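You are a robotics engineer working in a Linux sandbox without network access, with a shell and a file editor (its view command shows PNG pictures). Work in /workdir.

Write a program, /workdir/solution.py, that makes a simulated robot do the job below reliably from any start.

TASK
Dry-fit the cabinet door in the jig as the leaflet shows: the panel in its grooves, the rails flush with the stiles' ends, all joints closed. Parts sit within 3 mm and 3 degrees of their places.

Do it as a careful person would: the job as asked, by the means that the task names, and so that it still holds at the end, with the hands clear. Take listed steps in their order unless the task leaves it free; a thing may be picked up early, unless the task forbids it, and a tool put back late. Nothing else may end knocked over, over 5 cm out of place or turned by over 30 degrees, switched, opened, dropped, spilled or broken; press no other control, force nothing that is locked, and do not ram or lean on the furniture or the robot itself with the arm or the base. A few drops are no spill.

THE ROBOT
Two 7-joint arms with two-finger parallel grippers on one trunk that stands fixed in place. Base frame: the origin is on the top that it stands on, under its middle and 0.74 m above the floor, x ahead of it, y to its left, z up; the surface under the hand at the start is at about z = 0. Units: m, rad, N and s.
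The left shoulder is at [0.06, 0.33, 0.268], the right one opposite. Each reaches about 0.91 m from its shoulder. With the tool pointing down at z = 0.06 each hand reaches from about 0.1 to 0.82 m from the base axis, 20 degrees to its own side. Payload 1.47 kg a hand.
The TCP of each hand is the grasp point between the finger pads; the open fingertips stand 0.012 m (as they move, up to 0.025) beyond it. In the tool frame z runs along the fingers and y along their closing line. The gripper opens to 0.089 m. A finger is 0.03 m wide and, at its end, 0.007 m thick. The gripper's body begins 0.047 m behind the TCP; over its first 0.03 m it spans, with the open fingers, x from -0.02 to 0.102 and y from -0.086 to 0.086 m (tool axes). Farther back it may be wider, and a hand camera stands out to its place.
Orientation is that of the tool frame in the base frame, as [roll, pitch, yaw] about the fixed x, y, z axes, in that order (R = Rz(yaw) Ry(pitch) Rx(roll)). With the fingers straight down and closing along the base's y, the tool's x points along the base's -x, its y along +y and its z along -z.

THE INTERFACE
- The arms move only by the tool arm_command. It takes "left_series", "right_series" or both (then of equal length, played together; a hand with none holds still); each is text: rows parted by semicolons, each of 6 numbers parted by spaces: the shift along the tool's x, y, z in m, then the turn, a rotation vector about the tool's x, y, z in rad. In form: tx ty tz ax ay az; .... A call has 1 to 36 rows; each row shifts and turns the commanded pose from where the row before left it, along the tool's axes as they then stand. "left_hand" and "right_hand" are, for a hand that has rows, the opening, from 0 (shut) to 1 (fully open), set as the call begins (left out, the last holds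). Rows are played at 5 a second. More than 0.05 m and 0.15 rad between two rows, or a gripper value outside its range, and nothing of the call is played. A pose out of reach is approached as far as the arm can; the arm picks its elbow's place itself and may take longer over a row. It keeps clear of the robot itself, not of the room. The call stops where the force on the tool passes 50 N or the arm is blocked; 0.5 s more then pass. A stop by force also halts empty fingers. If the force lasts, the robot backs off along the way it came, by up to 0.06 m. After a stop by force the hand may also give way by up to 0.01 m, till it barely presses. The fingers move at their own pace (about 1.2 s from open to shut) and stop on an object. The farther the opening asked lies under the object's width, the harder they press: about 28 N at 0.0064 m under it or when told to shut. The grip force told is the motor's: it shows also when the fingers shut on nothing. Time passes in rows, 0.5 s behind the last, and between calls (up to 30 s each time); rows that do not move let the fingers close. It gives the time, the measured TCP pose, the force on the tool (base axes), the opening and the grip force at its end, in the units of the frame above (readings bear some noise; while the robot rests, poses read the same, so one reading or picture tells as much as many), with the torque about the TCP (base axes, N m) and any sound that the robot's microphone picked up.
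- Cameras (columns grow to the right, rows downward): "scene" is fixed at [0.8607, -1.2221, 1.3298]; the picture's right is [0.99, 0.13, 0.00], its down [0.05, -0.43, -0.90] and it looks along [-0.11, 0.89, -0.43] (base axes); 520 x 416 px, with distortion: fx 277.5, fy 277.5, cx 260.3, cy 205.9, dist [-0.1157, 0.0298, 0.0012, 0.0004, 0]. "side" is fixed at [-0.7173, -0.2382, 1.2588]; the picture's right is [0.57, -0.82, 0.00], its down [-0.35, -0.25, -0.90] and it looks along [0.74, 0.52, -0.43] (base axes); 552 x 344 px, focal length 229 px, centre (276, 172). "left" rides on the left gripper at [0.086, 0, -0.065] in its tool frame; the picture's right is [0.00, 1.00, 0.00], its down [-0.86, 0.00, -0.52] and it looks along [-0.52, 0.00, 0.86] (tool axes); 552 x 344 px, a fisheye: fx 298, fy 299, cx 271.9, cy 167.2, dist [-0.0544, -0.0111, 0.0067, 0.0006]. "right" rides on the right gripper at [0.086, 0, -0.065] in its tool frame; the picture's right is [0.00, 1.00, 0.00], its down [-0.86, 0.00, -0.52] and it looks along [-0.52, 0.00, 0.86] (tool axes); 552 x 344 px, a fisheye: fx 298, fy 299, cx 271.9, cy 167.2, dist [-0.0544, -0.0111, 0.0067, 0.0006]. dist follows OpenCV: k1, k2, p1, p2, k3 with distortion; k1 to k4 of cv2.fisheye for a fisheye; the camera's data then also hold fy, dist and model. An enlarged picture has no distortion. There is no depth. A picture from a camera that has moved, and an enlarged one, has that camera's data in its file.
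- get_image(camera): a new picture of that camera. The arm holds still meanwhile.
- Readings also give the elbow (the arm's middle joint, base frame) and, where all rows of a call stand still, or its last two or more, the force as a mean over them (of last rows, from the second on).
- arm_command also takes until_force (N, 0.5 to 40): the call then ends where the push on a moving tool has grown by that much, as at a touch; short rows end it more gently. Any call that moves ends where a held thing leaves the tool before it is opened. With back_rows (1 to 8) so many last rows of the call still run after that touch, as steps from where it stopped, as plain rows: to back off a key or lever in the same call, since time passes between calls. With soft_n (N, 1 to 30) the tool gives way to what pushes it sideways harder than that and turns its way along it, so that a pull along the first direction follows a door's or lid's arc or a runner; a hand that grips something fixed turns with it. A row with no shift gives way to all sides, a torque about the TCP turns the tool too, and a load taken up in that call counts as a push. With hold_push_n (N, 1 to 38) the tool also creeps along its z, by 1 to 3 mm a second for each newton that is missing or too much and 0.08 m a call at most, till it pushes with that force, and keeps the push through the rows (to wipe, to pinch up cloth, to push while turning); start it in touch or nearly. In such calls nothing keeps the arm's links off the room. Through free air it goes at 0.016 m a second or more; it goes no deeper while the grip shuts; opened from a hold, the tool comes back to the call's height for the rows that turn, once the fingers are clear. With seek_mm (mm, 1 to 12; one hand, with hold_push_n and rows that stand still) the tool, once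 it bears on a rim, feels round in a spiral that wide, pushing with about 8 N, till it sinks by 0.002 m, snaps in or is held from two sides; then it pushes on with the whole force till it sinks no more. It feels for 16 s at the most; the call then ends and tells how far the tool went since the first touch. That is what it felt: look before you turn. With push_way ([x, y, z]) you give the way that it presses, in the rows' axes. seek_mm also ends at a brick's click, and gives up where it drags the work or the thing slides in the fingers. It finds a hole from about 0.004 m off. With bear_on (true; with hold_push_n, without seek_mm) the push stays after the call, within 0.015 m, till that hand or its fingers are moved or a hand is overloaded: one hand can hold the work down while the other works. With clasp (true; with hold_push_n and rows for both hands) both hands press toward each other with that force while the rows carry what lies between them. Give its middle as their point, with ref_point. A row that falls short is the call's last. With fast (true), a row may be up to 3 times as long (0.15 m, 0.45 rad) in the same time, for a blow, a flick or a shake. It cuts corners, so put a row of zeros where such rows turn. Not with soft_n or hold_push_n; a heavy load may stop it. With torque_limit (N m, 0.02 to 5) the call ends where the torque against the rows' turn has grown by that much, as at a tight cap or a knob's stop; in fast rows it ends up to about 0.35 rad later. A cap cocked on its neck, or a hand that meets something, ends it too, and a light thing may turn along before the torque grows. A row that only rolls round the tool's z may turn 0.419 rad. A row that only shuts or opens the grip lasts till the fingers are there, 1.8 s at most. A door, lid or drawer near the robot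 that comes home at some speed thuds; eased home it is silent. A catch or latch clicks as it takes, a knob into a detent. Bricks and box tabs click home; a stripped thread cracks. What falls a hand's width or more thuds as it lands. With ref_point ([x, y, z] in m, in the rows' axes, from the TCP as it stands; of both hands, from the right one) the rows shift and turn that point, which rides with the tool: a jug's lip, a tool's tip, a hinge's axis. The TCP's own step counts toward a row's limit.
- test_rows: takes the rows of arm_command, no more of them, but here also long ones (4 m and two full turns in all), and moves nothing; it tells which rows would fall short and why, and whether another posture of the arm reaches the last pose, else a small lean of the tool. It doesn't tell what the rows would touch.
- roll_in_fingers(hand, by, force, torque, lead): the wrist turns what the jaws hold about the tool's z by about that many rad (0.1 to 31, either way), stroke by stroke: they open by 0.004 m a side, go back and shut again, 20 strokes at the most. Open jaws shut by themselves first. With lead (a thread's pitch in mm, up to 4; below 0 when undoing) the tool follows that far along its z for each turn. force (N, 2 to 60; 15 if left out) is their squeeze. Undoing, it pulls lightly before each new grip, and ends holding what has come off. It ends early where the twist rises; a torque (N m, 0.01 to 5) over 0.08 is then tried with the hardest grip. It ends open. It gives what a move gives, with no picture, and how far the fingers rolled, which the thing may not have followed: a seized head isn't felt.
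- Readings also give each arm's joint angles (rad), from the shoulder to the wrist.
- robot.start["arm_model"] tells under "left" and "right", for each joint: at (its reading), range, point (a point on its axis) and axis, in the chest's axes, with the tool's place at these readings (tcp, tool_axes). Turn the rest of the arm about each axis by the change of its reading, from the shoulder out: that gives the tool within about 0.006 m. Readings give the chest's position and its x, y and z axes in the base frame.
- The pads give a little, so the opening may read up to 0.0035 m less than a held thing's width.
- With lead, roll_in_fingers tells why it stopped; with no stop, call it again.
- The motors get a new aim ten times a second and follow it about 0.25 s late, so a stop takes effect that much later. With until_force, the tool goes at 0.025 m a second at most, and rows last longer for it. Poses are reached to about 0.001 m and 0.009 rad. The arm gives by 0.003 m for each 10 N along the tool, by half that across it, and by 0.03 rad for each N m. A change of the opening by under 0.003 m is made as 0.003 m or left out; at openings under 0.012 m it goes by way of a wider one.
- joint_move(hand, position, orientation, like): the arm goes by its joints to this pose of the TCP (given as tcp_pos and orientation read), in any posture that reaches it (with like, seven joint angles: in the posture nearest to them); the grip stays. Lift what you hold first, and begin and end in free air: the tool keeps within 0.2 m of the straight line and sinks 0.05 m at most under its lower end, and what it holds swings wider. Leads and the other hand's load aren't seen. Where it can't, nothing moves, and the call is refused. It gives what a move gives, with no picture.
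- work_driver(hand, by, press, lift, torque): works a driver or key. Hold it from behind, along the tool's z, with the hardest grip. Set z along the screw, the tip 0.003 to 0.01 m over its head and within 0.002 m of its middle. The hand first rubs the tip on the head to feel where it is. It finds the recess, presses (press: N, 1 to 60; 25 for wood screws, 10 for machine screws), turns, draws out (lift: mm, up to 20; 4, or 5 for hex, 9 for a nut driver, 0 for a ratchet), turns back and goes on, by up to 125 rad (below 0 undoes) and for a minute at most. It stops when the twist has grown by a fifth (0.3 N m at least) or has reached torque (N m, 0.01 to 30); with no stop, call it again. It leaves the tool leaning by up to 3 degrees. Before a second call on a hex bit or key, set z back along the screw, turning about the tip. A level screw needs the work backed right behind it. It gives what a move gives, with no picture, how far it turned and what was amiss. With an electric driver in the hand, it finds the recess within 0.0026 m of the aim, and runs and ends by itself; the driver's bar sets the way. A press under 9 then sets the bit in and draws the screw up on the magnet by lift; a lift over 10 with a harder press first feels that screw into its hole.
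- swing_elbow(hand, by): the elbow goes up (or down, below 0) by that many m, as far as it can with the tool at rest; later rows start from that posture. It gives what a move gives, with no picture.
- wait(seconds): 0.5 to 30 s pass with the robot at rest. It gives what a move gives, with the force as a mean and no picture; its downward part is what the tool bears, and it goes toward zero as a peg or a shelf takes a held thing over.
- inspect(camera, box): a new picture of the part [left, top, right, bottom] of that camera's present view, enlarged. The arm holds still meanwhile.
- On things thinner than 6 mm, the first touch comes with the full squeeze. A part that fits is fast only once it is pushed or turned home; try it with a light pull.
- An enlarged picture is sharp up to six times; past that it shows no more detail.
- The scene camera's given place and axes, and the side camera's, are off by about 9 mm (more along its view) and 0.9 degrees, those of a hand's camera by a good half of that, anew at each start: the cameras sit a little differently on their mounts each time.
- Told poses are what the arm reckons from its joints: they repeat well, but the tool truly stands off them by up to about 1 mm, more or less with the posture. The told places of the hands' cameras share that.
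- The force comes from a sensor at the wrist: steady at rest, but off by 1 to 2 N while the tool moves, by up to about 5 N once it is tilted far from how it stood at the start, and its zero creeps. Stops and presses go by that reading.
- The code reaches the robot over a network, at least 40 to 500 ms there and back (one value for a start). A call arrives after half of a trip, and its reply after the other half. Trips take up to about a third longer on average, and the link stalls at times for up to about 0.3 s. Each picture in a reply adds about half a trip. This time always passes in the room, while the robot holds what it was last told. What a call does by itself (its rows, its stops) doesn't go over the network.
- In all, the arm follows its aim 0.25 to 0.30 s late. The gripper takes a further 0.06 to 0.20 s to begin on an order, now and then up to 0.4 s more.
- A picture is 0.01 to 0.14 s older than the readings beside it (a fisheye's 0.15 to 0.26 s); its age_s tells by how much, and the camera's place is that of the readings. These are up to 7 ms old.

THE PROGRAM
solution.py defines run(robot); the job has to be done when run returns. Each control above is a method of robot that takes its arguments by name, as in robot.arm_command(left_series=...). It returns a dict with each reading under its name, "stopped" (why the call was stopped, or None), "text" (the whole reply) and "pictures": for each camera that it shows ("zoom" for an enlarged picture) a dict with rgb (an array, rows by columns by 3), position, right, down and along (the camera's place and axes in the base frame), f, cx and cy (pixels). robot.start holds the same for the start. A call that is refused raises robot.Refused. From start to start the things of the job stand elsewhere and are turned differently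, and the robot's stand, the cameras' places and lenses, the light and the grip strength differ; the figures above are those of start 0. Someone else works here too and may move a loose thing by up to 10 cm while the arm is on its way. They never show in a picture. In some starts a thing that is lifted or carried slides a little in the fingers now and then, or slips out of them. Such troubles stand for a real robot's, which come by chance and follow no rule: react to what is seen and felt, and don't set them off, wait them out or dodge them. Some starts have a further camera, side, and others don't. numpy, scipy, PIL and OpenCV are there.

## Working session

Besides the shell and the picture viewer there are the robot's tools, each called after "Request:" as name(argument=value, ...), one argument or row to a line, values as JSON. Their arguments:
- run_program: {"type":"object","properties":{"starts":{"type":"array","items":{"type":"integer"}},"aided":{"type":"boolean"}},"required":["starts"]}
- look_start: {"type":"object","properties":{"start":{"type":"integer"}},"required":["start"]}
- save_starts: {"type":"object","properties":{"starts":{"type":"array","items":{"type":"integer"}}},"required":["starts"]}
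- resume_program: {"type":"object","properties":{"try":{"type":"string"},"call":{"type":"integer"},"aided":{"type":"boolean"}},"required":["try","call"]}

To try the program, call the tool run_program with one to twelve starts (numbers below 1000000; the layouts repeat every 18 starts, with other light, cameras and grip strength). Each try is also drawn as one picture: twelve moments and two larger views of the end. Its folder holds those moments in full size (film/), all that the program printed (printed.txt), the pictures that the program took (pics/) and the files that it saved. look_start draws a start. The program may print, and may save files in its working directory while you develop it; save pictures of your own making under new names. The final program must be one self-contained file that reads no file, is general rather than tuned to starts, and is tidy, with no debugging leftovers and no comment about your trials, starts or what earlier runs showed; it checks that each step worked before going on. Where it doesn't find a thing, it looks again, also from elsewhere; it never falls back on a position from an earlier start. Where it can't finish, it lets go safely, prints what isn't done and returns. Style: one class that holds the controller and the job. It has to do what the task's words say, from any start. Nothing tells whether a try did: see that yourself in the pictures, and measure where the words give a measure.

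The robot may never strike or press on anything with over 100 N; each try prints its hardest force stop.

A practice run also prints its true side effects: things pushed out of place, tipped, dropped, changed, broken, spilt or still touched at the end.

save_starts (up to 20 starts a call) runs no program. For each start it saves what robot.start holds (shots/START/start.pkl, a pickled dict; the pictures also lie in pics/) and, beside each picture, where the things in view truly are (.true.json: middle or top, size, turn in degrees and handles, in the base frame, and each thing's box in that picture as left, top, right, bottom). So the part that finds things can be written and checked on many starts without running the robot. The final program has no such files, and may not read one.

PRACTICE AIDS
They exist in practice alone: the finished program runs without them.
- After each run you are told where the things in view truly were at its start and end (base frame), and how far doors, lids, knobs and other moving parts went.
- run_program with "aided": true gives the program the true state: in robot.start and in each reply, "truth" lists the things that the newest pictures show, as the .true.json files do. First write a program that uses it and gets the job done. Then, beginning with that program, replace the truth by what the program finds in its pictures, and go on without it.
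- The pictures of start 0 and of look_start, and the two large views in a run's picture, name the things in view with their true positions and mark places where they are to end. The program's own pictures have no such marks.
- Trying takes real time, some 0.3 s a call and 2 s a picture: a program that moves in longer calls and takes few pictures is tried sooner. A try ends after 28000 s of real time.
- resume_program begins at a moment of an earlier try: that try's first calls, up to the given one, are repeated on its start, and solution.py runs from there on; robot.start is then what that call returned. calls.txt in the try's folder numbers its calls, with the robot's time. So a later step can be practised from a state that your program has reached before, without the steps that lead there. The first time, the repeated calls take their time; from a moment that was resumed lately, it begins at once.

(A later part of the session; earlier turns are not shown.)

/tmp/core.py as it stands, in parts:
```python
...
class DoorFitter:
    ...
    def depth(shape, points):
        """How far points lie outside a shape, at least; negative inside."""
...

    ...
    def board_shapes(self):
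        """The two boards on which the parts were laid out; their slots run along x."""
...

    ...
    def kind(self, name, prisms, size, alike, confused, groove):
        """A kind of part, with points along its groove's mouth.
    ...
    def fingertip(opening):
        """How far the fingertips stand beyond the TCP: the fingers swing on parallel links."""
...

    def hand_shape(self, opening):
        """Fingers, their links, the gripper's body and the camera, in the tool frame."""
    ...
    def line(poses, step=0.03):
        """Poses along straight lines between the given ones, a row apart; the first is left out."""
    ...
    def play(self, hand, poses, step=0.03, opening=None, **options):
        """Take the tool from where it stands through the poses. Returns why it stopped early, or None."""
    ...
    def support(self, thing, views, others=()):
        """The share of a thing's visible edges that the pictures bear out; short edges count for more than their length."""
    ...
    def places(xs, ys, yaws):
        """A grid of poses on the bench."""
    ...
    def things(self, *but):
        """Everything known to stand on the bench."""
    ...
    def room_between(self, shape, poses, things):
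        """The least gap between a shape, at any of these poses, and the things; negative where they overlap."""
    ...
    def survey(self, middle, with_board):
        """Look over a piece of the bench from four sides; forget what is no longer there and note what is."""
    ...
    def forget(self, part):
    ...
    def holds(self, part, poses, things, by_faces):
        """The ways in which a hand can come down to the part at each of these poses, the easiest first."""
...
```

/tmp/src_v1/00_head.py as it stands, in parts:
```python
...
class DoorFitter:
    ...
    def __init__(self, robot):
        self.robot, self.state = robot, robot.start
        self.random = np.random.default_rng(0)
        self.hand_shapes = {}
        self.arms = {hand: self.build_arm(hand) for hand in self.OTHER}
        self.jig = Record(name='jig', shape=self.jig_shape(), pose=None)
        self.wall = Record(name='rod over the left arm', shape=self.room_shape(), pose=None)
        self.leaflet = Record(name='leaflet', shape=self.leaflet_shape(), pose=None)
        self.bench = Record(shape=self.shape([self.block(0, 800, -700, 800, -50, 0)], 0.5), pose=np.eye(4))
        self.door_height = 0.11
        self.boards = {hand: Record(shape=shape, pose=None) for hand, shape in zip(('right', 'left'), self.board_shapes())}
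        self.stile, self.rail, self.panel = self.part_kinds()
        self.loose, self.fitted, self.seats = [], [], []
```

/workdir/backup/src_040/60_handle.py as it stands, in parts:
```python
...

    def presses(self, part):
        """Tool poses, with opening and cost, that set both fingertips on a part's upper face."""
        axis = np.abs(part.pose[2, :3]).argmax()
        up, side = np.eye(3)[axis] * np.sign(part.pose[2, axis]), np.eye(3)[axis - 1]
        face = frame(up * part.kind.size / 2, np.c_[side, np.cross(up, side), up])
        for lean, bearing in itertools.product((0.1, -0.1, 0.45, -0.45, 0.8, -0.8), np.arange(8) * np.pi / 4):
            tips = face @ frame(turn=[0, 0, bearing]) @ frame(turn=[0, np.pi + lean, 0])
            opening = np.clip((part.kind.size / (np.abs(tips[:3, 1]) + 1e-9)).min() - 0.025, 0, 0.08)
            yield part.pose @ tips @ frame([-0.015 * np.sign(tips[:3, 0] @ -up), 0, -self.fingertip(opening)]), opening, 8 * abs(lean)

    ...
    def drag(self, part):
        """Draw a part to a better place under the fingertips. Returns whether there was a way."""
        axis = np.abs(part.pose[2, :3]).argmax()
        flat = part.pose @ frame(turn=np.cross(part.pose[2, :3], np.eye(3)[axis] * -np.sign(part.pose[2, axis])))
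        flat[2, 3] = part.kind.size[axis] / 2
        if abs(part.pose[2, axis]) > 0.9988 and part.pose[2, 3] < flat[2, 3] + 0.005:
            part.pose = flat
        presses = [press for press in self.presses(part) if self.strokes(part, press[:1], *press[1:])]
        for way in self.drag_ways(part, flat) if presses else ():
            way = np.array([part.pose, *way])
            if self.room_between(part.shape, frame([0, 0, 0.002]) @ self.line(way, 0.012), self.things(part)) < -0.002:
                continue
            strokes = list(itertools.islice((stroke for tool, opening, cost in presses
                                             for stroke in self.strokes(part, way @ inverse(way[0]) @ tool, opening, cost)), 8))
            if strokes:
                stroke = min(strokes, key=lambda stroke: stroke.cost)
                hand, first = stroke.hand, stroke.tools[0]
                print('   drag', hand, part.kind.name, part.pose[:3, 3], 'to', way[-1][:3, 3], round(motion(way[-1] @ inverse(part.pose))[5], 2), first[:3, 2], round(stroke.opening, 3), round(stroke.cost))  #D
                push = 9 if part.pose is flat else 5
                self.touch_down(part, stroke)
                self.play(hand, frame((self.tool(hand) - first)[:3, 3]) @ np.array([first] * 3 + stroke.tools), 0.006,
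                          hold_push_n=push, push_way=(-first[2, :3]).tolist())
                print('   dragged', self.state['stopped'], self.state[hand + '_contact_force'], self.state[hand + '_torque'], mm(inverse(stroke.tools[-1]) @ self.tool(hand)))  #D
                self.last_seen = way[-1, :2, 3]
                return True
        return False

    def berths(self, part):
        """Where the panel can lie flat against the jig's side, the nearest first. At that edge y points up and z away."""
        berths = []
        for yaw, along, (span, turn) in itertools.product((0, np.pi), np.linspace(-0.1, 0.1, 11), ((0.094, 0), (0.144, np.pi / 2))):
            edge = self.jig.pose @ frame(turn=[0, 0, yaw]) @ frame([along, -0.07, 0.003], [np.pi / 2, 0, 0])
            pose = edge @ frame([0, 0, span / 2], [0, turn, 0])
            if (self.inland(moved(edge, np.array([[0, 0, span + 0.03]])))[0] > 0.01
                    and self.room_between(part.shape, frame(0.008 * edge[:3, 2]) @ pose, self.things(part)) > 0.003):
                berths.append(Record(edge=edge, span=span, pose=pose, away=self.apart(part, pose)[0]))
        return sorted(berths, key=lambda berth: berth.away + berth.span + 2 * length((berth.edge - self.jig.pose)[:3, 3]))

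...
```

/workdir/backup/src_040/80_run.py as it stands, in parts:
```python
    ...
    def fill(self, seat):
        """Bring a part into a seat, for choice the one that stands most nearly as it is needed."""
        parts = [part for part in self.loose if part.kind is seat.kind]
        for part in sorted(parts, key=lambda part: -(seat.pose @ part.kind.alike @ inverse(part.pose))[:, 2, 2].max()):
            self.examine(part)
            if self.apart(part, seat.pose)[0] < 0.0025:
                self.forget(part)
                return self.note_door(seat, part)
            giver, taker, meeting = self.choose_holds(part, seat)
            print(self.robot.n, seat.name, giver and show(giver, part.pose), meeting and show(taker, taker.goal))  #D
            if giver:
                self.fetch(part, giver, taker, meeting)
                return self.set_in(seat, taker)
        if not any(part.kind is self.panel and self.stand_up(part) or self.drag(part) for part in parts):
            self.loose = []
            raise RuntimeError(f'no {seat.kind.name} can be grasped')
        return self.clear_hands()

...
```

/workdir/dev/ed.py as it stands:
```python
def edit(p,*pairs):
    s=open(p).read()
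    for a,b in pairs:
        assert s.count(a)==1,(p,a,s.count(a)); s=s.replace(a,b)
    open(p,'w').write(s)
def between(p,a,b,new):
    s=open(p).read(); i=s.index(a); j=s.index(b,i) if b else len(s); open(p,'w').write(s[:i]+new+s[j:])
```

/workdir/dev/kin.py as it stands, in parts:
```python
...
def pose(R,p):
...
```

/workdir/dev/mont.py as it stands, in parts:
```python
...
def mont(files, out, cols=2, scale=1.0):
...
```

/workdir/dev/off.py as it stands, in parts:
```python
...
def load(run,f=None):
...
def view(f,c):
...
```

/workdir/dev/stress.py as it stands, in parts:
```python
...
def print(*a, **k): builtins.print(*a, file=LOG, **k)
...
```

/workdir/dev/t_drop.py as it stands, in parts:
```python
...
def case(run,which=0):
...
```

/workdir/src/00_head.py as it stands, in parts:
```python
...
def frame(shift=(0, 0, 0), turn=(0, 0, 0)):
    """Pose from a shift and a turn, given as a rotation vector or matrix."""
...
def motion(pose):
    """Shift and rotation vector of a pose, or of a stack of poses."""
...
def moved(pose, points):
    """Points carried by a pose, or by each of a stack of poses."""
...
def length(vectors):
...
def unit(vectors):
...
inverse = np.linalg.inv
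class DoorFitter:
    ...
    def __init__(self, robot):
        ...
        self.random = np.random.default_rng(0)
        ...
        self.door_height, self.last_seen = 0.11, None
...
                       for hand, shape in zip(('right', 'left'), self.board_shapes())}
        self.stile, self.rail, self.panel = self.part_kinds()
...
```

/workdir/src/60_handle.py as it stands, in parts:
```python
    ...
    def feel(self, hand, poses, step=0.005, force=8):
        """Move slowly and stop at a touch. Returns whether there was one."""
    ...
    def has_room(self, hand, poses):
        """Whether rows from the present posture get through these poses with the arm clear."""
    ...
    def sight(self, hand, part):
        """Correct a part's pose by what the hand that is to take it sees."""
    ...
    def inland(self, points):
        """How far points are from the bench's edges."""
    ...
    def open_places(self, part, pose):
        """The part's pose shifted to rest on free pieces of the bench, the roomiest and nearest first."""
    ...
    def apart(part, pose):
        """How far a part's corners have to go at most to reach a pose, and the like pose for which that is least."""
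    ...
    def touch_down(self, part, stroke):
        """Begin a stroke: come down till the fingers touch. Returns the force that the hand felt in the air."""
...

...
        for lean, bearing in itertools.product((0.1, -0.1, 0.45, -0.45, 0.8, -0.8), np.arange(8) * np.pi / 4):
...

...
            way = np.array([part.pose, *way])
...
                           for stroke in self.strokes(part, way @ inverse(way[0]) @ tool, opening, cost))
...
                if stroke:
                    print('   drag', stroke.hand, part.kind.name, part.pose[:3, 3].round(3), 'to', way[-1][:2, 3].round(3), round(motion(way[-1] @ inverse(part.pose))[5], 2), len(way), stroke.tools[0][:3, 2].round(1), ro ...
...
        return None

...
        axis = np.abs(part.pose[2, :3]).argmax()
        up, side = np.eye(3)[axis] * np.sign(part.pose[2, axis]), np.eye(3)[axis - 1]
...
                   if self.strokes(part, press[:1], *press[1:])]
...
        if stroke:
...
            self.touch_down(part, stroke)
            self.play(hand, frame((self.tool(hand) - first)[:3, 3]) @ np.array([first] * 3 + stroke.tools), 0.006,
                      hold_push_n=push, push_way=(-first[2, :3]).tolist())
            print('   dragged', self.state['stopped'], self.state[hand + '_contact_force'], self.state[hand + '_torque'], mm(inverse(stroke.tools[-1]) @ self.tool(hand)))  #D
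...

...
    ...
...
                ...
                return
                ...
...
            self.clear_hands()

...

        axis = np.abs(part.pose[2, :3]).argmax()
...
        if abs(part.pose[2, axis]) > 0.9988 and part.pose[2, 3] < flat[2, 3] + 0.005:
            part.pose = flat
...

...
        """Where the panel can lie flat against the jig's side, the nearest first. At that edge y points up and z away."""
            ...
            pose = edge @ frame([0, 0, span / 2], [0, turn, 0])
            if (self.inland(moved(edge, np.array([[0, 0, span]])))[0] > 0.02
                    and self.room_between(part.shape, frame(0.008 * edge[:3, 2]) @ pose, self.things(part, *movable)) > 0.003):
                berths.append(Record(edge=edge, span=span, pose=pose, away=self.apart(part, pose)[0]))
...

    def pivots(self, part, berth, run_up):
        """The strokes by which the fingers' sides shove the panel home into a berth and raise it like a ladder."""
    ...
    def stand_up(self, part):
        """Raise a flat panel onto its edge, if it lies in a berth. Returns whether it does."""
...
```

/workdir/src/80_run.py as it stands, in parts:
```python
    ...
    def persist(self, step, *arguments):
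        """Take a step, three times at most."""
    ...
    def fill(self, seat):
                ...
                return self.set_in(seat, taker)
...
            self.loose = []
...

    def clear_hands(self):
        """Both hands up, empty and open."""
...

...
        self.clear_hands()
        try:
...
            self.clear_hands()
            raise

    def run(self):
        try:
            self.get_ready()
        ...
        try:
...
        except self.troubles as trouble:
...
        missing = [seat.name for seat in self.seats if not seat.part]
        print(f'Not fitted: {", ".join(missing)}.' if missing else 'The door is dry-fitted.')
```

```bash
cd /workdir && python3 - <<'E'
import sys; sys.path.insert(0,'dev')
from ed import edit
s=open('src/60_handle.py').read()
a=s.index('    def presses(self, part):'); b=s.index('    def berths(self, part):')
s=s[:a]+'''    def fingertips(self, face, size):
        """Tool poses, with opening and cost, that set both fingertips on a face of this length and width."""
        for lean, bearing in itertools.product((0.1, -0.1, 0.45, -0.45, 0.8, -0.8), np.arange(8) * np.pi / 4):
            tips = frame(turn=[0, 0, bearing]) @ frame(turn=[0, np.pi + lean, 0])
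            opening = np.clip((size / (np.abs(tips[:2, 1]) + 1e-9)).min() - 0.025, 0, 0.08)
            yield face @ tips @ frame([0.015 * np.sign(tips[2, 0]), 0, -self.fingertip(opening)]), opening, 8 * abs(lean)

    def first_stroke(self, part, ways, contacts):
        """The easiest stroke along the first of these lists of poses that is free for the part and for a hand on it."""
        for way in ways:
            way = np.array([part.pose, *way])
            if self.room_between(part.shape, frame([0, 0, 0.002]) @ self.line(way, 0.012), self.things(part)) > -0.002:
                strokes = (stroke for tool, opening, cost in contacts(way)
                           for stroke in self.strokes(part, way @ inverse(way[0]) @ tool, opening, cost))
                stroke = min(itertools.islice(strokes, 8), key=lambda stroke: stroke.cost, default=None)
                if stroke:
                    print('   drag', stroke.hand, part.kind.name, part.pose[:3, 3].round(3), 'to', way[-1][:2, 3].round(3), round(motion(way[-1] @ inverse(part.pose))[5], 2), len(way), stroke.tools[0][:3, 2].round(1), round(stroke.opening, 3), round(stroke.cost))  #D
                    return Record(goal=way[-1], **vars(stroke))
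        return None

    def drag(self, part, ways):
        """Draw a part along one of these ways under the fingertips. Returns whether one could be taken."""
        axis = np.abs(part.pose[2, :3]).argmax()
        up, side = np.eye(3)[axis] * np.sign(part.pose[2, axis]), np.eye(3)[axis - 1]
        face = part.pose @ frame(up * part.kind.size / 2, np.c_[side, np.cross(up, side), up])
        presses = [press for press in self.fingertips(face, part.kind.size[[axis - 1, axis - 2]])
                   if self.strokes(part, press[:1], *press[1:])]
        stroke = presses and self.first_stroke(part, ways, lambda way: presses)
        if stroke:
            hand, first, push = stroke.hand, stroke.tools[0], 9 if face[2, 2] > 0.9988 else 5
            self.touch_down(part, stroke)
            self.play(hand, frame((self.tool(hand) - first)[:3, 3]) @ np.array([first] * 3 + stroke.tools), 0.006,
                      hold_push_n=push, push_way=(-first[2, :3]).tolist())
            print('   dragged', self.state['stopped'], self.state[hand + '_contact_force'], self.state[hand + '_torque'], mm(inverse(stroke.tools[-1]) @ self.tool(hand)))  #D
            part.pose, self.last_seen = stroke.goal, stroke.goal[:2, 3]
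        return bool(stroke)

    def nudge(self, part, ways):
        """Push the panel by its edge off what props it up, along one of these ways. Returns whether one could be taken."""
        def behind(way):
            ahead, normal = unit((way[-1] - way[0])[:3, 3]), part.pose[:3, 1]
            slope = ahead - [0, 0, ahead @ normal / normal[2]]
            edge = part.pose[:3, 3] - slope / np.abs(slope @ part.pose[:3, :3] / part.shape.high).max()
            edge[2] = max(edge[2] - 0.007, 0.0015)
            for (tool, opening, cost), back in itertools.product(self.fingertips(frame(edge), 0), (0.01, 0.025, 0.04)):
                tool = frame(-back * ahead) @ tool
                if 0.003 < self.room_between(self.hand_shape(opening), self.line([frame([0, 0, 0.09]) @ tool, tool]), [part]) < 0.018:
                    yield tool, opening, 2 * cost

        stroke = self.first_stroke(part, ways, behind)
        if stroke:
            self.touch_down(part, stroke)
            self.play(stroke.hand, stroke.tools[:1])
            self.feel(stroke.hand, stroke.tools[1:], force=5)
            print('   nudged', self.state['stopped'], mm(inverse(stroke.tools[-1]) @ self.tool(stroke.hand)))  #D
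            self.last_seen = stroke.goal[:2, 3]
        return bool(stroke)

    def tolls(self, part, poses):
        """What it costs to slide a flat part through each of these poses: dear past other things and close to the robot."""
        plan = np.zeros((400, 800), np.float32)
        for thing in self.things(part):
            cells = np.int32(moved(thing.pose, thing.shape.corners)[:, 1::-1] / 0.0025 + [400, 0])
            cv2.fillConvexPoly(plan, cv2.convexHull(cells), 8 if thing is self.boards['left'] else 300)
        cells = np.int32(moved(poses, part.shape.points[::5]) / 0.0025 + [0, 400, 0])
        return (1 + cv2.GaussianBlur(plan, (0, 0), 1.6)[cells[..., 0], cells[..., 1]].max(1)
                + 30 * np.maximum(0.4 - poses[:, 0, 3], 0) + 1000 * (self.inland(poses[:, :3, 3]) < 0.04))

    def route(self, part, flat):
        """Poses that lead the flat panel to a berth. It turns with the fingertips only while it slides."""
        cell, turn = 0.0135, np.pi / 24
        xs, ys = (np.arange(low + (at - low) % cell, 0.7, cell) for low, at in zip((0.2, -0.4), flat[:2, 3]))
        poses = self.places(xs, ys, np.arange(24) * turn) @ frame([0, 0, flat[2, 3]], flat[:3, :3])
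        tolls = np.pad(self.tolls(part, poses).reshape(len(xs), len(ys), 24), ((0, 3), (0, 3), (0, 0)), constant_values=np.inf)

        def node(pose):
            yaw = np.arctan2(np.cross(flat[:3, 0], pose[:3, 0])[2], flat[:3, 0] @ pose[:3, 0])
            return np.abs(xs - pose[0, 3]).argmin(), np.abs(ys - pose[1, 3]).argmin(), round(yaw / turn) % 24

        ends = {node(frame(0.022 * berth.edge[:3, 2]) @ berth.pose): berth
                for berth in self.berths(part, self.boards['left']) if self.pivots(part, berth, 0.02)}
        to_go = np.full(tolls.shape, np.inf)
        for end, berth in ends.items():
            to_go[end] = 3 * tolls[end] + 600 * berth.span + 200 * length((berth.edge - self.jig.pose)[:3, 3])
        moves = [np.array([x * (3 if k else 1), y * (3 if k else 1), k])
                 for x, y, k in itertools.product((-1, 0, 1), repeat=3) if x or y]
        for move in moves * 80:
            to_go = np.minimum(to_go, np.roll(to_go, -move, (0, 1, 2)) + tolls * length(move))
        route = [flat]
        while node(route[-1]) not in ends:
            here = node(route[-1])
            if to_go[here] == np.inf:
                return [flat]
            move = min(moves, key=lambda move: to_go[tuple((here + move) % to_go.shape)] + tolls[here] * length(move))
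            route.append(frame([xs[here[0] + move[0]], ys[here[1] + move[1]], flat[2, 3]], [0, 0, move[2] * turn])
                         @ frame(turn=route[-1][:3, :3]))
        berth, arriving = ends[node(route[-1])], Record(**{**vars(part), 'pose': route[-1]})
        return route + [self.apart(arriving, frame(0.008 * berth.edge[:3, 2]) @ berth.pose)[1]]

    def clear_route(self, part, route):
        """Draw the emptied board off the panel's route, if it lies on it. Returns whether it was moved."""
        board = self.boards['left']
        if board.pose is None or self.room_between(part.shape, route, [board]) > -0.001:
            return False
        goals = self.places(np.arange(-0.1, 0.2, 0.025), np.arange(-0.2, 0.33, 0.025), [0]) @ board.pose
        goals = goals[(self.inland(goals[:, :3, 3]) > 0.07) & (goals[:, 0, 3] > 0.42)]
        ways = ([goal] for goal in goals[np.argsort(length((goals - board.pose)[:, :3, 3]))]
                if self.room_between(part.shape, route, [Record(shape=board.shape, pose=goal)]) > 0.02)
        board.home = board.pose if board.home is None else board.home
        done = self.drag(board, ways)
        if done:
            self.forget(part)
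        return done

    def put_board_back(self):
        board = self.boards['left']
        for tries_left in (2, 1, 0) if board.home is not None else ():
            self.survey((board.home if board.pose is None else board.pose)[:2, 3], with_board=True)
            if board.pose is not None and length((board.pose - board.home)[:3, 3]) < 0.025:
                return
            ways = [[frame([0, y, 0]) @ board.home] for y in (0, 0.01, 0.02)]
            if not (tries_left and board.pose is not None and self.drag(board, ways)):
                raise RuntimeError('the board is not back in its place')
            self.clear_hands()

    def rescue(self, part):
        """Take a part one step toward where it can be grasped. Returns whether there was such a step."""
        def straight_to(goals):
            return ([frame((goal - flat)[:3, 3] * [1, 1, 0]) @ part.pose] for goal in goals)

        axis = np.abs(part.pose[2, :3]).argmax()
        flat = part.pose @ frame(turn=np.cross(part.pose[2, :3], np.eye(3)[axis] * -np.sign(part.pose[2, axis])))
        flat[2, 3] = part.kind.size[axis] / 2
        if abs(part.pose[2, axis]) > 0.9988 and part.pose[2, 3] < flat[2, 3] + 0.005:
            part.pose = flat
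        goals = [pose for pose in self.open_places(part, flat) if 0.04 < length((pose - flat)[:2, 3]) < 0.3]
        if part.kind is not self.panel:
            good = (pose for pose in goals[:45:3] if self.holds(part, [pose], [self.bench, *self.things(part)], False))
            return self.drag(part, straight_to(itertools.chain(good, goals[self.relooks % 5:100:5])))
        if part.pose is flat and self.stand_up(part):
            return True
        route = self.route(part, flat)
        goals.sort(key=lambda goal: length((goal - flat)[:3, 3]) + 0.7 * length((goal - route[-1])[:3, 3]))
        if part.pose is flat:
            ways = [route[1:end] for end in range(len(route), 1, -2)]
            return self.clear_route(part, route) or self.drag(part, [*ways, *straight_to(goals)])
        return self.nudge(part, straight_to(goals)) or self.clear_route(part, route) or self.drag(part, straight_to(goals))

'''+s[b:]
open('src/60_handle.py','w').write(s)
edit('src/60_handle.py',("    def berths(self, part):","    def berths(self, part, *movable):"),
("np.array([[0, 0, span + 0.03]])))[0] > 0.01","np.array([[0, 0, span]])))[0] > 0.02"),
("@ pose, self.things(part)) > 0.003):","@ pose, self.things(part, *movable)) > 0.003):"),
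("""        flat = part.pose @ frame(turn=np.cross(part.pose[2, :3], np.eye(3)[axis] * -np.sign(part.pose[2, axis])))
        flat[2, 3] = part.kind.size[axis] / 2
""","""        level = Rotation.align_vectors([0, 0, 1], part.pose[:3, axis] * part.pose[2, axis])[0].as_matrix()
        flat = frame([*part.pose[:2, 3], part.kind.size[axis] / 2], level @ part.pose[:3, :3])
"""),
("        return sorted(berths, key=lambda berth: berth.away + berth.span + 2 * length((berth.edge - self.jig.pose)[:3, 3]))","        return berths"))
edit('src/80_run.py',("if not any(part.kind is self.panel and self.stand_up(part) or self.drag(part) for part in parts):","if not any(self.rescue(part) for part in parts):"),
("""            self.clear_hands()
        except self.troubles as trouble:
            print(f'The hands are not clear: {trouble}.')
""","""            self.persist(self.tidy_up)
        except self.troubles as trouble:
            print(f'Not tidied up: {trouble}.')
"""),
("""    def run(self):
""","""    def tidy_up(self):
        self.clear_hands()
        try:
            self.put_board_back()
        except self.troubles:
            self.clear_hands()
            raise

    def run(self):
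"""))
edit('src/00_head.py',("        self.boards = {hand: Record(shape=shape, pose=None) for hand, shape in zip(('right', 'left'), self.board_shapes())}",
"""        board = Record(name='board', size=np.array([0.19, 0.059, 0.018]))  # the bare middle, where fingers may press
        self.boards = {hand: Record(kind=board, shape=shape, pose=None, home=None)
                       for hand, shape in zip(('right', 'left'), self.board_shapes())}"""))
E
cat > dev/t_resc.py <<'E'
from t_drop import *
from multiprocessing import Pool
import io,contextlib
def steps(f,p,name):
    f.touch_down=lambda part,s: setattr(f,'last',(part,s)); f.play=f.feel=lambda *a,**k:None; f.forget=lambda p:None; f.state['stopped']=None
    def su(part):
        o=[b for b in f.berths(part) if b.away<.005/b.span and f.pivots(part,b,b.away+.01)]
        f.up=bool(o); return f.up
    f.stand_up=su; f.up=False; R=[]; route=f.route; f.route=lambda *a:R.append(route(*a)) or R[-1]; p0=p.pose
    for i in range(7):
        t=time.time()
        if not f.rescue(p): print('STUCK'); break
        if f.up: print('UP'); break
        if f.last[0] is p: p.pose=f.last[1].goal
        p.pose=frame([*p.pose[:2,3],.003],Rotation.align_vectors([0,0,1],p.pose[:3,1]*p.pose[2,1])[0].as_matrix()@p.pose[:3,:3]); print(round(time.time()-t),'s')
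    p.pose=p0; plan(f,p,sum([r[::2] for r in R[-1:]],[]),name)
def one(n):
    o=io.StringIO()
    with contextlib.redirect_stdout(o):
        f,p,V=case(f'039_start{n}'); steps(f,p,f'/tmp/p{n}.png')
    return str(n)+' '+' | '.join(l.strip() for l in o.getvalue().split('\n') if 'dragged' not in l and 'nudged' not in l)
if __name__=='__main__':
    N=(202,204,207,214,206,203,201,200)
    with Pool(2) as pool:
        for r in pool.map(one,N,1): print(r)
    os.system('python3 dev/mont.py /tmp/m.png 3 0.55 '+' '.join(f'/tmp/p{n}.png' for n in N))
E
time dev/py dev/t_resc.py
```

```text
202 drag left panel [0.57  0.247 0.003] to [0.63  0.095] 1.41 21 [-0.1 -0.  -1. ] 0.069 1 | 3 s | UP | 
204 drag right panel [0.294 0.33  0.003] to [0.307 0.384] -0.13 3 [-0.1  0.4 -0.9] 0.069 8 | 5 s | drag left panel [0.307 0.384 0.003] to [0.334 0.492] -0.13 7 [-0.3 -0.3 -0.9] 0.08 9 | 4 s | drag left panel [0.334 0.492 0.003] to [0.31 0.44] -0.0 2 [-0.1 -0.1 -1. ] 0.08 6 | 4 s | drag left panel [0.31  0.44  0.003] to [0.337 0.494] -0.0 5 [-0.1 -0.1 -1. ] 0.08 11 | 4 s | drag left panel [0.337 0.494 0.003] to [0.31 0.46] -0.0 2 [-0.  -0.1 -1. ] 0.069 3 | 4 s | drag left panel [0.31  0.46  0.003] to [0.337 0.487] -0.0 3 [-0.1 -0.1 -1. ] 0.08 11 | 4 s | drag left panel [0.337 0.487 0.003] to [0.31 0.44] -0.0 2 [-0.1 -0.1 -1. ] 0.08 6 | 4 s | 
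207 drag left panel [0.351 0.315 0.014] to [0.31 0.52] 0.0 2 [-0.5 -0.1 -0.9] 0.08 12 | 9 s | drag left panel [0.31  0.52  0.003] to [0.634 0.291] 1.05 21 [ 0.1 -0.4 -0.9] 0.069 6 | 6 s | drag left board [ 0.461  0.355 -0.   ] to [0.461 0.43 ] -0.0 2 [ 0.   0.1 -1. ] 0.034 6 | 4 s | drag left panel [0.634 0.291 0.003] to [0.594 0.232] 0.09 3 [-0.1  0.1 -1. ] 0.08 1 | 5 s | UP | 
214 drag left panel [0.41  0.253 0.016] to [0.31 0.26] 0.0 2 [-0.  -0.4 -0.9] 0.0 13 | 3 s | drag right panel [0.31  0.26  0.003] to [0.31  0.368] -0.0 9 [-0.   0.4 -0.9] 0.08 9 | 6 s | drag left panel [0.31  0.368 0.003] to [0.31  0.422] 0.13 3 [-0.3 -0.3 -0.9] 0.08 7 | 4 s | drag left panel [0.31  0.422 0.003] to [0.31 0.38] -0.0 2 [-0.4 -0.1 -0.9] 0.069 6 | 4 s | drag left panel [0.31  0.38  0.003] to [0.31  0.421] -0.0 4 [-0.3 -0.3 -0.9] 0.08 7 | 4 s | drag left panel [0.31  0.421 0.003] to [0.31 0.38] -0.0 2 [-0.4 -0.1 -0.9] 0.069 6 | 4 s | drag left panel [0.31  0.38  0.003] to [0.31  0.421] -0.0 4 [-0.3 -0.3 -0.9] 0.08 7 | 4 s | 
206 drag left panel [0.514 0.112 0.029] to [0.55 0.16] 0.0 2 [-0.4 -0.3 -0.9] 0.08 1 | 14 s | UP | 
203 STUCK | 
201 drag left panel [0.402 0.476 0.016] to [0.33 0.44] -0.0 2 [ 0.3 -0.2 -0.9] 0.069 6 | 12 s | drag left panel [0.33  0.44  0.003] to [0.384 0.602] -0.13 11 [-0.1 -0.  -1. ] 0.08 8 | 4 s | drag left panel [0.384 0.602 0.003] to [0.35 0.56] -0.0 2 [ 0.1 -0.  -1. ] 0.08 3 | 4 s | drag left panel [0.35  0.56  0.003] to [0.391 0.601] -0.0 4 [ 0.1 -0.  -1. ] 0.08 3 | 4 s | drag left panel [0.391 0.601 0.003] to [0.35 0.56] -0.0 2 [ 0.1 -0.  -1. ] 0.08 3 | 4 s | drag left panel [0.35  0.56  0.003] to [0.391 0.601] -0.0 4 [ 0.1 -0.  -1. ] 0.08 3 | 4 s | drag left panel [0.391 0.601 0.003] to [0.35 0.56] -0.0 2 [ 0.1 -0.  -1. ] 0.08 3 | 4 s | 
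200 drag right panel [0.23  0.296 0.003] to [0.392 0.215] 0.52 7 [-0.2  0.4 -0.9] 0.08 14 | 4 s | drag left panel [0.392 0.215 0.003] to [0.539 0.137] 1.07 11 [-0.4  0.2 -0.9] 0.08 6 | 6 s | UP | 
real	1m51.649s
user	3m10.330s
sys	0m3.309s
```

```bash
cd /workdir && python3 - <<'E'
import sys; sys.path.insert(0,'dev')
from ed import edit
edit('src/60_handle.py',("8 if thing is self.boards['left'] else 300)","1 if thing is self.boards['left'] else 300)"))
E
cat > /tmp/a.py <<'E'
from t_drop import *
from multiprocessing import Pool
def one(n):
    f,p,V=case(f'039_start{n}'); out=[]
    def fs(part,ways,contacts):
        for way in ways:
            way=np.array([part.pose,*way]); r=f.room_between(part.shape,frame([0,0,.002])@f.line(way,.012),f.things(part))
            if r>-.002:
                C=list(contacts(way)); rooms=[f.room_between(f.hand_shape(0),f.line([frame([0,0,.1])@t,*(way@inverse(way[0])@t)]),f.things(part)) for t,o,c in C]
                out.append((np.round((way[-1]-way[0])[:2,3],2).tolist(),len(C),round(1000*float(max(rooms,default=-1)),1),int(sum(np.array(rooms)>.003))))
            if len(out)>7: break
        raise KeyError
    f.first_stroke=fs
    try: f.rescue(p)
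    except KeyError: pass
    return n,out
with Pool(2) as pool:
    for r in pool.map(one,(207,206,203,201),1): print(*r)
E
dev/py /tmp/a.py
```

```text
207 [([-0.04, 0.2], 61, 4.2, 3), ([-0.0, 0.22], 69, 2.9, 0), ([-0.02, 0.22], 67, 0.6, 0), ([-0.04, 0.22], 61, 3.5, 1), ([-0.0, 0.24], 69, 2.9, 0), ([-0.02, 0.24], 67, 0.0, 0), ([-0.04, 0.24], 61, 2.9, 0)]
206 [([0.04, 0.05], 62, -8.3, 0), ([0.06, 0.03], 69, -9.0, 0), ([0.06, 0.05], 65, -8.0, 0), ([0.04, 0.07], 70, -7.8, 0), ([0.08, 0.03], 63, -8.4, 0), ([0.08, 0.01], 68, -9.4, 0), ([0.06, 0.07], 65, -6.7, 0), ([0.08, 0.05], 66, -9.3, 0)]
203 []
201 [([-0.07, -0.04], 66, 1.3, 0), ([-0.07, -0.02], 65, 0.9, 0), ([-0.07, 0.0], 60, 0.7, 0), ([-0.09, -0.06], 69, 1.1, 0), ([-0.05, 0.04], 60, 0.4, 0), ([-0.09, -0.08], 74, 1.2, 0), ([-0.09, -0.04], 66, 1.0, 0), ([-0.07, 0.02], 61, 1.7, 0)]
```

```bash
cd /workdir && python3 - <<'E'
import sys; sys.path.insert(0,'dev')
from ed import edit
s=open('src/60_handle.py').read()
a=s.index('    def nudge(self, part, ways):'); b=s.index('        if stroke:\n            self.touch_down(part, stroke)\n            self.play(stroke.hand, stroke.tools[:1])')
s=s[:a]+'''    def behind(self, part, way):
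        """Tool poses, with opening and cost, that set the shut fingers behind the panel's edge where there is room."""
        ahead, rim = unit((way[-1] - way[0])[:3, 3]), moved(part.pose, part.shape.points * [1, 0, 1])
        aside = np.abs(np.cross(rim - part.pose[:3, 3], ahead)[:, 2])
        tips = np.maximum(rim - [0, 0, 0.005], [-1, -1, 0.0015])
        room = np.min([self.depth(thing.shape, moved(inverse(thing.pose), tips + along * ahead))
                       for thing in self.things(part) for along in np.arange(-0.03, 0.07, 0.01)], 0)
        costs = aside + 30 * np.maximum(0.007 - room, 0) + ((rim - part.pose[:3, 3]) @ ahead > 0)
        contacts = self.fingertips(frame(tips[costs.argmin()]), 0) if costs.min() < 0.04 else ()
        for (tool, opening, cost), back in itertools.product(contacts, (0.01, 0.025, 0.04)):
            down = [frame([0, 0, height] - back * ahead) @ tool for height in (0.06, 0.03, 0)]
            if 0.003 < self.room_between(self.hand_shape(opening), down, [part]) < 0.018:
                yield down[-1], opening, 2 * cost

    def nudge(self, part, ways):
        """Push the panel by its edge off what props it up, along one of these ways. Returns whether one could be taken."""
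        stroke = self.first_stroke(part, ways, partial(self.behind, part))
'''+s[b:]
open('src/60_handle.py','w').write(s)
edit('src/60_handle.py',("        return self.nudge(part, straight_to(goals)) or self.clear_route(part, route) or self.drag(part, straight_to(goals))",
"""        return (self.boards['left'].home is None and self.clear_route(part, route)
                or self.nudge(part, straight_to(goals)) or self.drag(part, straight_to(goals)))"""))
E
time dev/py dev/t_resc.py
```

```text
202 drag left board [ 0.491  0.389 -0.   ] to [0.491 0.439] 0.0 2 [-0.1  0.1 -1. ] 0.058 3 | 3 s | drag left panel [0.57  0.247 0.003] to [0.63  0.095] 1.41 17 [-0.1 -0.  -1. ] 0.069 1 | 2 s | UP | 
204 drag left board [ 0.46   0.342 -0.   ] to [0.56  0.442] -0.0 2 [-0.3  0.3 -0.9] 0.058 15 | 5 s | drag right panel [0.294 0.33  0.003] to [0.361 0.33 ] 0.13 4 [-0.1  0.4 -0.9] 0.069 9 | 6 s | drag left panel [0.361 0.33  0.003] to [0.51  0.181] 0.52 7 [-0.2 -0.4 -0.9] 0.08 10 | 5 s | drag right panel [0.51  0.181 0.003] to [0.539 0.123] 0.1 3 [ 0.1  0.1 -1. ] 0.08 3 | 5 s | UP | 
207 drag left board [ 0.461  0.355 -0.   ] to [0.561 0.53 ] -0.0 2 [-0.3  0.3 -0.9] 0.058 14 | 5 s | drag left panel [0.351 0.315 0.003] to [0.515 0.243] 1.13 12 [-0.2 -0.4 -0.9] 0.08 11 | 6 s | UP | 
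214 drag left board [ 0.484  0.371 -0.   ] to [0.509 0.471] -0.0 2 [ 0.1 -0.1 -1. ] 0.058 3 | 4 s | STUCK | 
206 drag left panel [0.514 0.112 0.029] to [0.55 0.16] 0.0 2 [-0.4 -0.3 -0.9] 0.08 1 | 5 s | UP | 
203 STUCK | 
201 drag left board [ 0.478  0.422 -0.   ] to [0.603 0.447] -0.0 2 [-0.1  0.  -1. ] 0.08 2 | 4 s | drag left panel [0.402 0.476 0.003] to [0.56  0.136] 1.31 12 [-0.4  0.1 -0.9] 0.08 6 | 5 s | UP | 
200 drag left board [ 0.464  0.419 -0.   ] to [0.464 0.469] -0.0 2 [ 0.   0.1 -1. ] 0.058 3 | 4 s | drag right panel [0.23  0.296 0.003] to [0.378 0.269] 0.39 7 [-0.2  0.4 -0.9] 0.08 14 | 4 s | drag left panel [0.378 0.269 0.003] to [0.539 0.137] 1.2 11 [-0.3  0.3 -0.9] 0.08 8 | 6 s | UP | 
real	1m6.972s
user	2m0.848s
sys	0m2.471s
```

```bash
cd /workdir && python3 - <<'E'
import sys; sys.path.insert(0,'dev')
from ed import edit
edit('src/60_handle.py',("""        contacts = self.fingertips(frame(tips[costs.argmin()]), 0) if costs.min() < 0.04 else ()
        for (tool, opening, cost), back in itertools.product(contacts, (0.01, 0.025, 0.04)):
            down = [frame([0, 0, height] - back * ahead) @ tool for height in (0.06, 0.03, 0)]
            if 0.003 < self.room_between(self.hand_shape(opening), down, [part]) < 0.018:
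                yield down[-1], opening, 2 * cost
""","""        for tilt in (0, 0.35) if costs.min() < 0.04 else ():
            for tool, opening, cost in self.fingertips(frame(tips[costs.argmin()], np.cross([0, 0, tilt], ahead)), 0):
                for back in np.arange(0.008, 0.045, 0.004):
                    down = [frame([0, 0, height] - back * ahead) @ tool for height in (0.04, 0.01, 0)]
                    if self.room_between(self.hand_shape(opening), down, [part]) > 0.003:
                        yield down[-1], opening, 2 * cost
                        break
"""),
("""        for way in ways:
            way = np.array([part.pose, *way])
            if self.room_between(part.shape, frame([0, 0, 0.002]) @ self.line(way, 0.012), self.things(part)) > -0.002:
""","""        least = min(self.room_between(part.shape, part.pose, self.things(part)), 0) - 0.002
        for way in ways:
            way = np.array([part.pose, *way])
            if self.room_between(part.shape, frame([0, 0, 0.002]) @ self.line(way, 0.012), self.things(part)) > least:
"""),
("for along in np.arange(-0.03, 0.07, 0.01)","for along in np.arange(-0.015, 0.07, 0.01)"),
("(self.inland(goals[:, :3, 3]) > 0.07)","(self.inland(goals[:, :3, 3]) > 0.085)"))
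E
time dev/py dev/t_resc.py; cat > /tmp/a.py <<'E'
from t_drop import *
for n in (202,204,207,214,201,200):
    f,p,V=case(f'039_start{n}'); b=f.boards['left']; print(n,[round(float(f.support(b,[v],f.things(b))),2) for v in V])
    P=pickle.load(open(f'runs/039_start{n}/pics.pkl','rb')); S=[c for c in P if 'survey' in c['stack'] and c['hand']=='left' and sum(map(bool,c['snap']['seats']))==3][:4]
    print('   ',[round(float(f.support(b,[view(f,c)],f.things(b))),2) for c in S])
E
dev/py /tmp/a.py
```

```text
202 drag left board [ 0.491  0.389 -0.   ] to [0.491 0.439] 0.0 2 [-0.1  0.1 -1. ] 0.058 3 | 3 s | drag left panel [0.57  0.247 0.003] to [0.63  0.095] 1.41 17 [-0.1 -0.  -1. ] 0.069 1 | 3 s | UP | 
204 drag left board [ 0.46   0.342 -0.   ] to [0.56  0.442] -0.0 2 [-0.3  0.3 -0.9] 0.058 15 | 5 s | drag right panel [0.294 0.33  0.003] to [0.361 0.33 ] 0.13 4 [-0.1  0.4 -0.9] 0.069 9 | 6 s | drag left panel [0.361 0.33  0.003] to [0.51  0.181] 0.52 7 [-0.2 -0.4 -0.9] 0.08 10 | 5 s | drag right panel [0.51  0.181 0.003] to [0.539 0.123] 0.1 3 [ 0.1  0.1 -1. ] 0.08 3 | 6 s | UP | 
207 drag left board [ 0.461  0.355 -0.   ] to [0.461 0.53 ] -0.0 2 [-0.1 -0.1 -1. ] 0.058 8 | 5 s | drag left panel [0.351 0.315 0.003] to [0.515 0.243] 1.13 12 [-0.2 -0.4 -0.9] 0.08 12 | 6 s | UP | 
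214 drag left board [ 0.484  0.371 -0.   ] to [0.509 0.471] -0.0 2 [ 0.1 -0.1 -1. ] 0.058 3 | 4 s | STUCK | 
206 drag left panel [0.514 0.112 0.029] to [0.55 0.16] 0.0 2 [-0.4 -0.3 -0.9] 0.08 1 | 18 s | UP | 
203 STUCK | 
201 drag left board [ 0.478  0.422 -0.   ] to [0.603 0.447] -0.0 2 [-0.1  0.  -1. ] 0.08 2 | 4 s | drag left panel [0.402 0.476 0.003] to [0.56  0.136] 1.31 12 [-0.4  0.1 -0.9] 0.08 6 | 5 s | UP | 
200 drag left board [ 0.464  0.419 -0.   ] to [0.464 0.469] -0.0 2 [ 0.   0.1 -1. ] 0.058 3 | 4 s | drag right panel [0.23  0.296 0.003] to [0.378 0.269] 0.39 7 [-0.2  0.4 -0.9] 0.08 14 | 4 s | drag left panel [0.378 0.269 0.003] to [0.539 0.137] 1.2 11 [-0.3  0.3 -0.9] 0.08 8 | 6 s | UP | 
202 [0.43, 0.42, 0.43]
    [0.54, 0.48, 0.54, 0.59]
204 [0.36, 0.4, 0.26]
    [0.63, 0.57, 0.54, 0.59]
207 [0.47, 0.34, 0.36]
    [0.43, 0.51, 0.52, 0.41]
214 [0.47, 0.54, 0.49]
    [0.55, 0.58, 0.55, 0.58]
201 [0.49, 0.72, 0.54]
    [0.54, 0.61, 0.56, 0.62]
200 [0.41, 0.0, 0.0]
    [0.56, 0.62, 0.54, 0.57]
real	1m14.151s
user	2m15.369s
sys	0m2.223s
```

```bash
cd /workdir && cat > /tmp/a.py <<'E'
from t_resc import *
f,p,V=case('039_start214'); f.boards['left'].pose=frame([.025,.1,0])@f.boards['left'].pose
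for dy in (0,.004,.015):
    p.pose=frame([p.pose[0,3],.253+dy,.003],Rotation.align_vectors([0,0,1],p.pose[:3,1]*p.pose[2,1])[0].as_matrix()@p.pose[:3,:3])
    r=f.route(p,p.pose); print(np.round([x[:2,3] for x in r],3).tolist()[::2], f.room_between(p.shape,p.pose,f.things(p)))
    face=frame(p.pose[:3,3]+[0,0,.003])
    print([(round(c/8,2),t[:2,0].round(1).tolist(),[(s.hand,round(s.cost)) for s in f.strokes(p,[t],o,c)]) for t,o,c in f.fingertips(face,np.array([.144,.094])) if f.room_between(f.hand_shape(o),f.line([frame([0,0,.2])@t,t]),f.things(p))>.003])
E
dev/py /tmp/a.py
```

```text
[[0.41, 0.253], [0.41, 0.28], [0.491, 0.28], [0.572, 0.28], [0.599, 0.267], [0.64, 0.226], [0.64, 0.145], [0.599, 0.105], [0.58, 0.065]] -0.00025572823362951524
[(0.45, [0.0, 0.9], []), (0.8, [-0.0, -0.7], []), (0.8, [0.5, -0.5], []), (0.8, [-0.5, 0.5], [])]
[[0.41, 0.257], [0.397, 0.284], [0.478, 0.284], [0.559, 0.284], [0.599, 0.244], [0.64, 0.203], [0.64, 0.122], [0.599, 0.082]] 0.003719184563652056
[(0.45, [0.0, 0.9], []), (0.45, [-0.6, 0.6], []), (0.8, [-0.5, -0.5], []), (0.8, [-0.0, -0.7], []), (0.8, [0.5, -0.5], []), (0.8, [0.7, -0.0], []), (0.8, [-0.7, 0.0], []), (0.8, [0.5, 0.5], []), (0.8, [-0.5, 0.5], [])]
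[[0.41, 0.268], [0.451, 0.282], [0.532, 0.282], [0.559, 0.268], [0.64, 0.268], [0.64, 0.187], [0.64, 0.106], [0.599, 0.066]] 0.014300000000288613
[(0.1, [-1.0, 0.0], []), (0.1, [1.0, -0.0], []), (0.45, [0.9, -0.0], [('right', 4)]), (0.45, [-0.9, 0.0], [('right', 4)]), (0.45, [0.0, 0.9], []), (0.45, [-0.6, 0.6], []), (0.8, [-0.5, -0.5], []), (0.8, [-0.0, -0.7], []), (0.8, [0.5, -0.5], []), (0.8, [0.7, -0.0], []), (0.8, [-0.7, 0.0], []), (0.8, [-0.5, 0.5], [])]
```

```bash
cd /workdir && python3 - <<'E'
import sys; sys.path.insert(0,'dev')
from ed import edit
edit('src/60_handle.py',('''    def drag(self, part, ways):
        """Draw a part along one of these ways under the fingertips. Returns whether one could be taken."""
        axis = np.abs(part.pose[2, :3]).argmax()
        up, side = np.eye(3)[axis] * np.sign(part.pose[2, axis]), np.eye(3)[axis - 1]
        face = part.pose @ frame(up * part.kind.size / 2, np.c_[side, np.cross(up, side), up])
        presses = [press for press in self.fingertips(face, part.kind.size[[axis - 1, axis - 2]])
                   if self.strokes(part, press[:1], *press[1:])]
        stroke = presses and self.first_stroke(part, ways, lambda way: presses)
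        if stroke:
            hand, first, push = stroke.hand, stroke.tools[0], 9 if face[2, 2] > 0.9988 else 5
''','''    def presses(self, part):
        """How a hand can set its fingertips on a part's upper face: in the middle, or else beside it."""
        axis = np.abs(part.pose[2, :3]).argmax()
        up, side, size = np.eye(3)[axis] * np.sign(part.pose[2, axis]), np.eye(3)[axis - 1], part.kind.size[[axis - 1, axis - 2]]
        face, presses = part.pose @ frame(up * part.kind.size / 2, np.c_[side, np.cross(up, side), up]), []
        for spot in 0.22 * size * [(0, 0), (1, 0), (-1, 0), (0, 1), (0, -1)]:
            for tool, opening, cost in self.fingertips(face @ frame([*spot, 0]), size - 2 * np.abs(spot)):
                if self.room_between(self.hand_shape(opening), tool, [part]) > -0.001 and self.strokes(part, [tool], opening, cost):
                    presses.append((tool, opening, cost + 200 * length(spot)))
            if len(presses) > 2:
                break
        return presses

    def drag(self, part, ways):
        """Draw a part along one of these ways under the fingertips. Returns whether one could be taken."""
        presses = self.presses(part)
        stroke = presses and self.first_stroke(part, ways, lambda way: presses)
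        if stroke:
            hand, first, push = stroke.hand, stroke.tools[0], 9 if np.abs(part.pose[2, :3]).max() > 0.9988 else 5
'''),
("""        self.forget(part)
        self.sight(hand, part)
        if not self.has_room(hand, stroke.tools):""","""        if part is not self.boards['left']:
            self.forget(part)
            self.sight(hand, part)
        if not self.has_room(hand, stroke.tools):"""),
("""        done = self.drag(board, ways)
        if done:
            self.forget(part)
        return done
""","""        if not self.drag(board, ways):
            return False
        self.forget(part)
        self.clear_hands()
        self.survey(board.pose[:2, 3], with_board=True)
        return True
"""))
edit('src/00_head.py',("size=np.array([0.19, 0.059, 0.018]))","size=np.array([0.1, 0.05, 0.018]))"))
edit('dev/t_resc.py',("f.forget=lambda p:None;","f.forget=f.clear_hands=f.survey=lambda *a,**k:None;"))
E
time dev/py dev/t_resc.py
```

```text
202 drag left board [ 0.491  0.389 -0.   ] to [0.491 0.439] 0.0 2 [-0.1 -0.  -1. ] 0.075 3 | 2 s | drag left panel [0.57  0.247 0.003] to [0.63  0.095] 1.41 17 [-0.1 -0.  -1. ] 0.069 1 | 3 s | UP | 
204 drag left board [ 0.46   0.342 -0.   ] to [0.435 0.542] -0.0 2 [-0.4  0.1 -0.9] 0.075 5 | 10 s | drag right panel [0.294 0.33  0.003] to [0.361 0.33 ] 0.13 4 [-0.1  0.4 -0.9] 0.069 9 | 6 s | drag left panel [0.361 0.33  0.003] to [0.51  0.181] 0.52 7 [-0.2 -0.4 -0.9] 0.08 10 | 5 s | drag right panel [0.51  0.181 0.003] to [0.539 0.123] 0.1 3 [ 0.1  0.1 -1. ] 0.08 3 | 5 s | UP | 
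207 drag left board [ 0.461  0.355 -0.   ] to [0.461 0.53 ] -0.0 2 [-0.4  0.  -0.9] 0.075 5 | 4 s | drag left panel [0.351 0.315 0.003] to [0.515 0.243] 1.13 12 [-0.2 -0.4 -0.9] 0.08 12 | 5 s | UP | 
214 drag left board [ 0.484  0.371 -0.   ] to [0.509 0.471] -0.0 2 [-0.  -0.1 -1. ] 0.025 3 | 3 s | drag left panel [0.41  0.253 0.003] to [0.491 0.28 ] -0.26 5 [ 0.  -0.4 -0.9] 0.056 22 | 5 s | drag left panel [0.491 0.28  0.003] to [0.599 0.104] -1.18 11 [-0.   0.1 -1. ] 0.08 18 | 4 s | UP | 
206 drag left panel [0.514 0.112 0.029] to [0.55 0.16] 0.0 2 [-0.4 -0.3 -0.9] 0.08 1 | 17 s | UP | 
203 STUCK | 
201 drag left board [ 0.478  0.422 -0.   ] to [0.603 0.447] -0.0 2 [-0.1  0.  -1. ] 0.075 2 | 3 s | drag left panel [0.402 0.476 0.003] to [0.56  0.136] 1.31 12 [-0.4  0.1 -0.9] 0.08 6 | 5 s | UP | 
200 drag left board [ 0.464  0.419 -0.   ] to [0.464 0.469] -0.0 2 [-0.   0.1 -1. ] 0.025 3 | 4 s | drag right panel [0.23  0.296 0.003] to [0.378 0.269] 0.39 7 [-0.2  0.4 -0.9] 0.08 14 | 7 s | drag left panel [0.378 0.269 0.003] to [0.539 0.137] 1.2 11 [-0.3  0.3 -0.9] 0.08 8 | 6 s | UP | 
real	1m16.850s
user	2m23.069s
sys	0m2.347s
```

```bash
cd /workdir && python3 - <<'E'
import sys; sys.path.insert(0,'dev')
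from ed import edit
edit('src/60_handle.py',("""        if not self.drag(board, ways):
            return False
        self.forget(part)
        self.clear_hands()
""","""        try:
            if not self.drag(board, ways):
                return False
        finally:
            self.forget(part)
        self.clear_hands()
"""))
E
cat > /tmp/a.py <<'E'
from t_drop import *
f,p,V=case('039_start206'); out=[]; J=inverse(f.jig.pose); print(moved(J@p.pose,p.shape.corners).round(3)[::2])
def fs(part,ways,contacts):
    seen=set()
    for way in ways:
        way=np.array([part.pose,*way]); d=J[:2,:2]@(way[-1]-way[0])[:2,3]; key=round(np.arctan2(d[1],d[0])/.3)
        if key in seen: continue
        seen.add(key); r=f.room_between(part.shape,frame([0,0,.002])@f.line(way,.012),f.things(part))
        C=list(contacts(way)) if r>-.003 else []; rooms=[f.room_between(f.hand_shape(0),f.line([frame([0,0,.15])@t,*(way@inverse(way[0])@t)]),f.things(part)) for t,o,c in C]
        print(d.round(2),round(r,3),len(C),round(1000*float(max(rooms,default=-1)),1),int(sum(np.array(rooms)>.003)), C and (J@C[0][0]@frame([0,0,.024]))[:3,3].round(3))
    raise KeyError
f.first_stroke=fs
try: f.rescue(p)
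except KeyError: pass
E
dev/py /tmp/a.py
```

```text
[[ 0.146 -0.107 -0.001]
 [ 0.002 -0.111  0.004]
 [ 0.146 -0.032  0.054]
 [ 0.003 -0.035  0.059]]
[ 0.02 -0.06] 0.006 92 -4.5 0 [ 0.046 -0.01   0.054]
[-0.01 -0.06] 0.006 92 -4.3 0 [ 0.051 -0.01   0.054]
[ 0.01 -0.07] 0.006 92 -4.2 0 [ 0.048 -0.01   0.054]
[-0.04 -0.07] 0.006 0 -1000.0 0 []
[ 0.06 -0.07] 0.005 83 -4.4 0 [ 0.03  -0.01   0.054]
[-0.07 -0.07] 0.005 91 -3.7 0 [ 0.158 -0.016  0.053]
[0.16 0.04] -0.01 0 -1000.0 0 []
[0.18 0.02] -0.004 0 -1000.0 0 []
```

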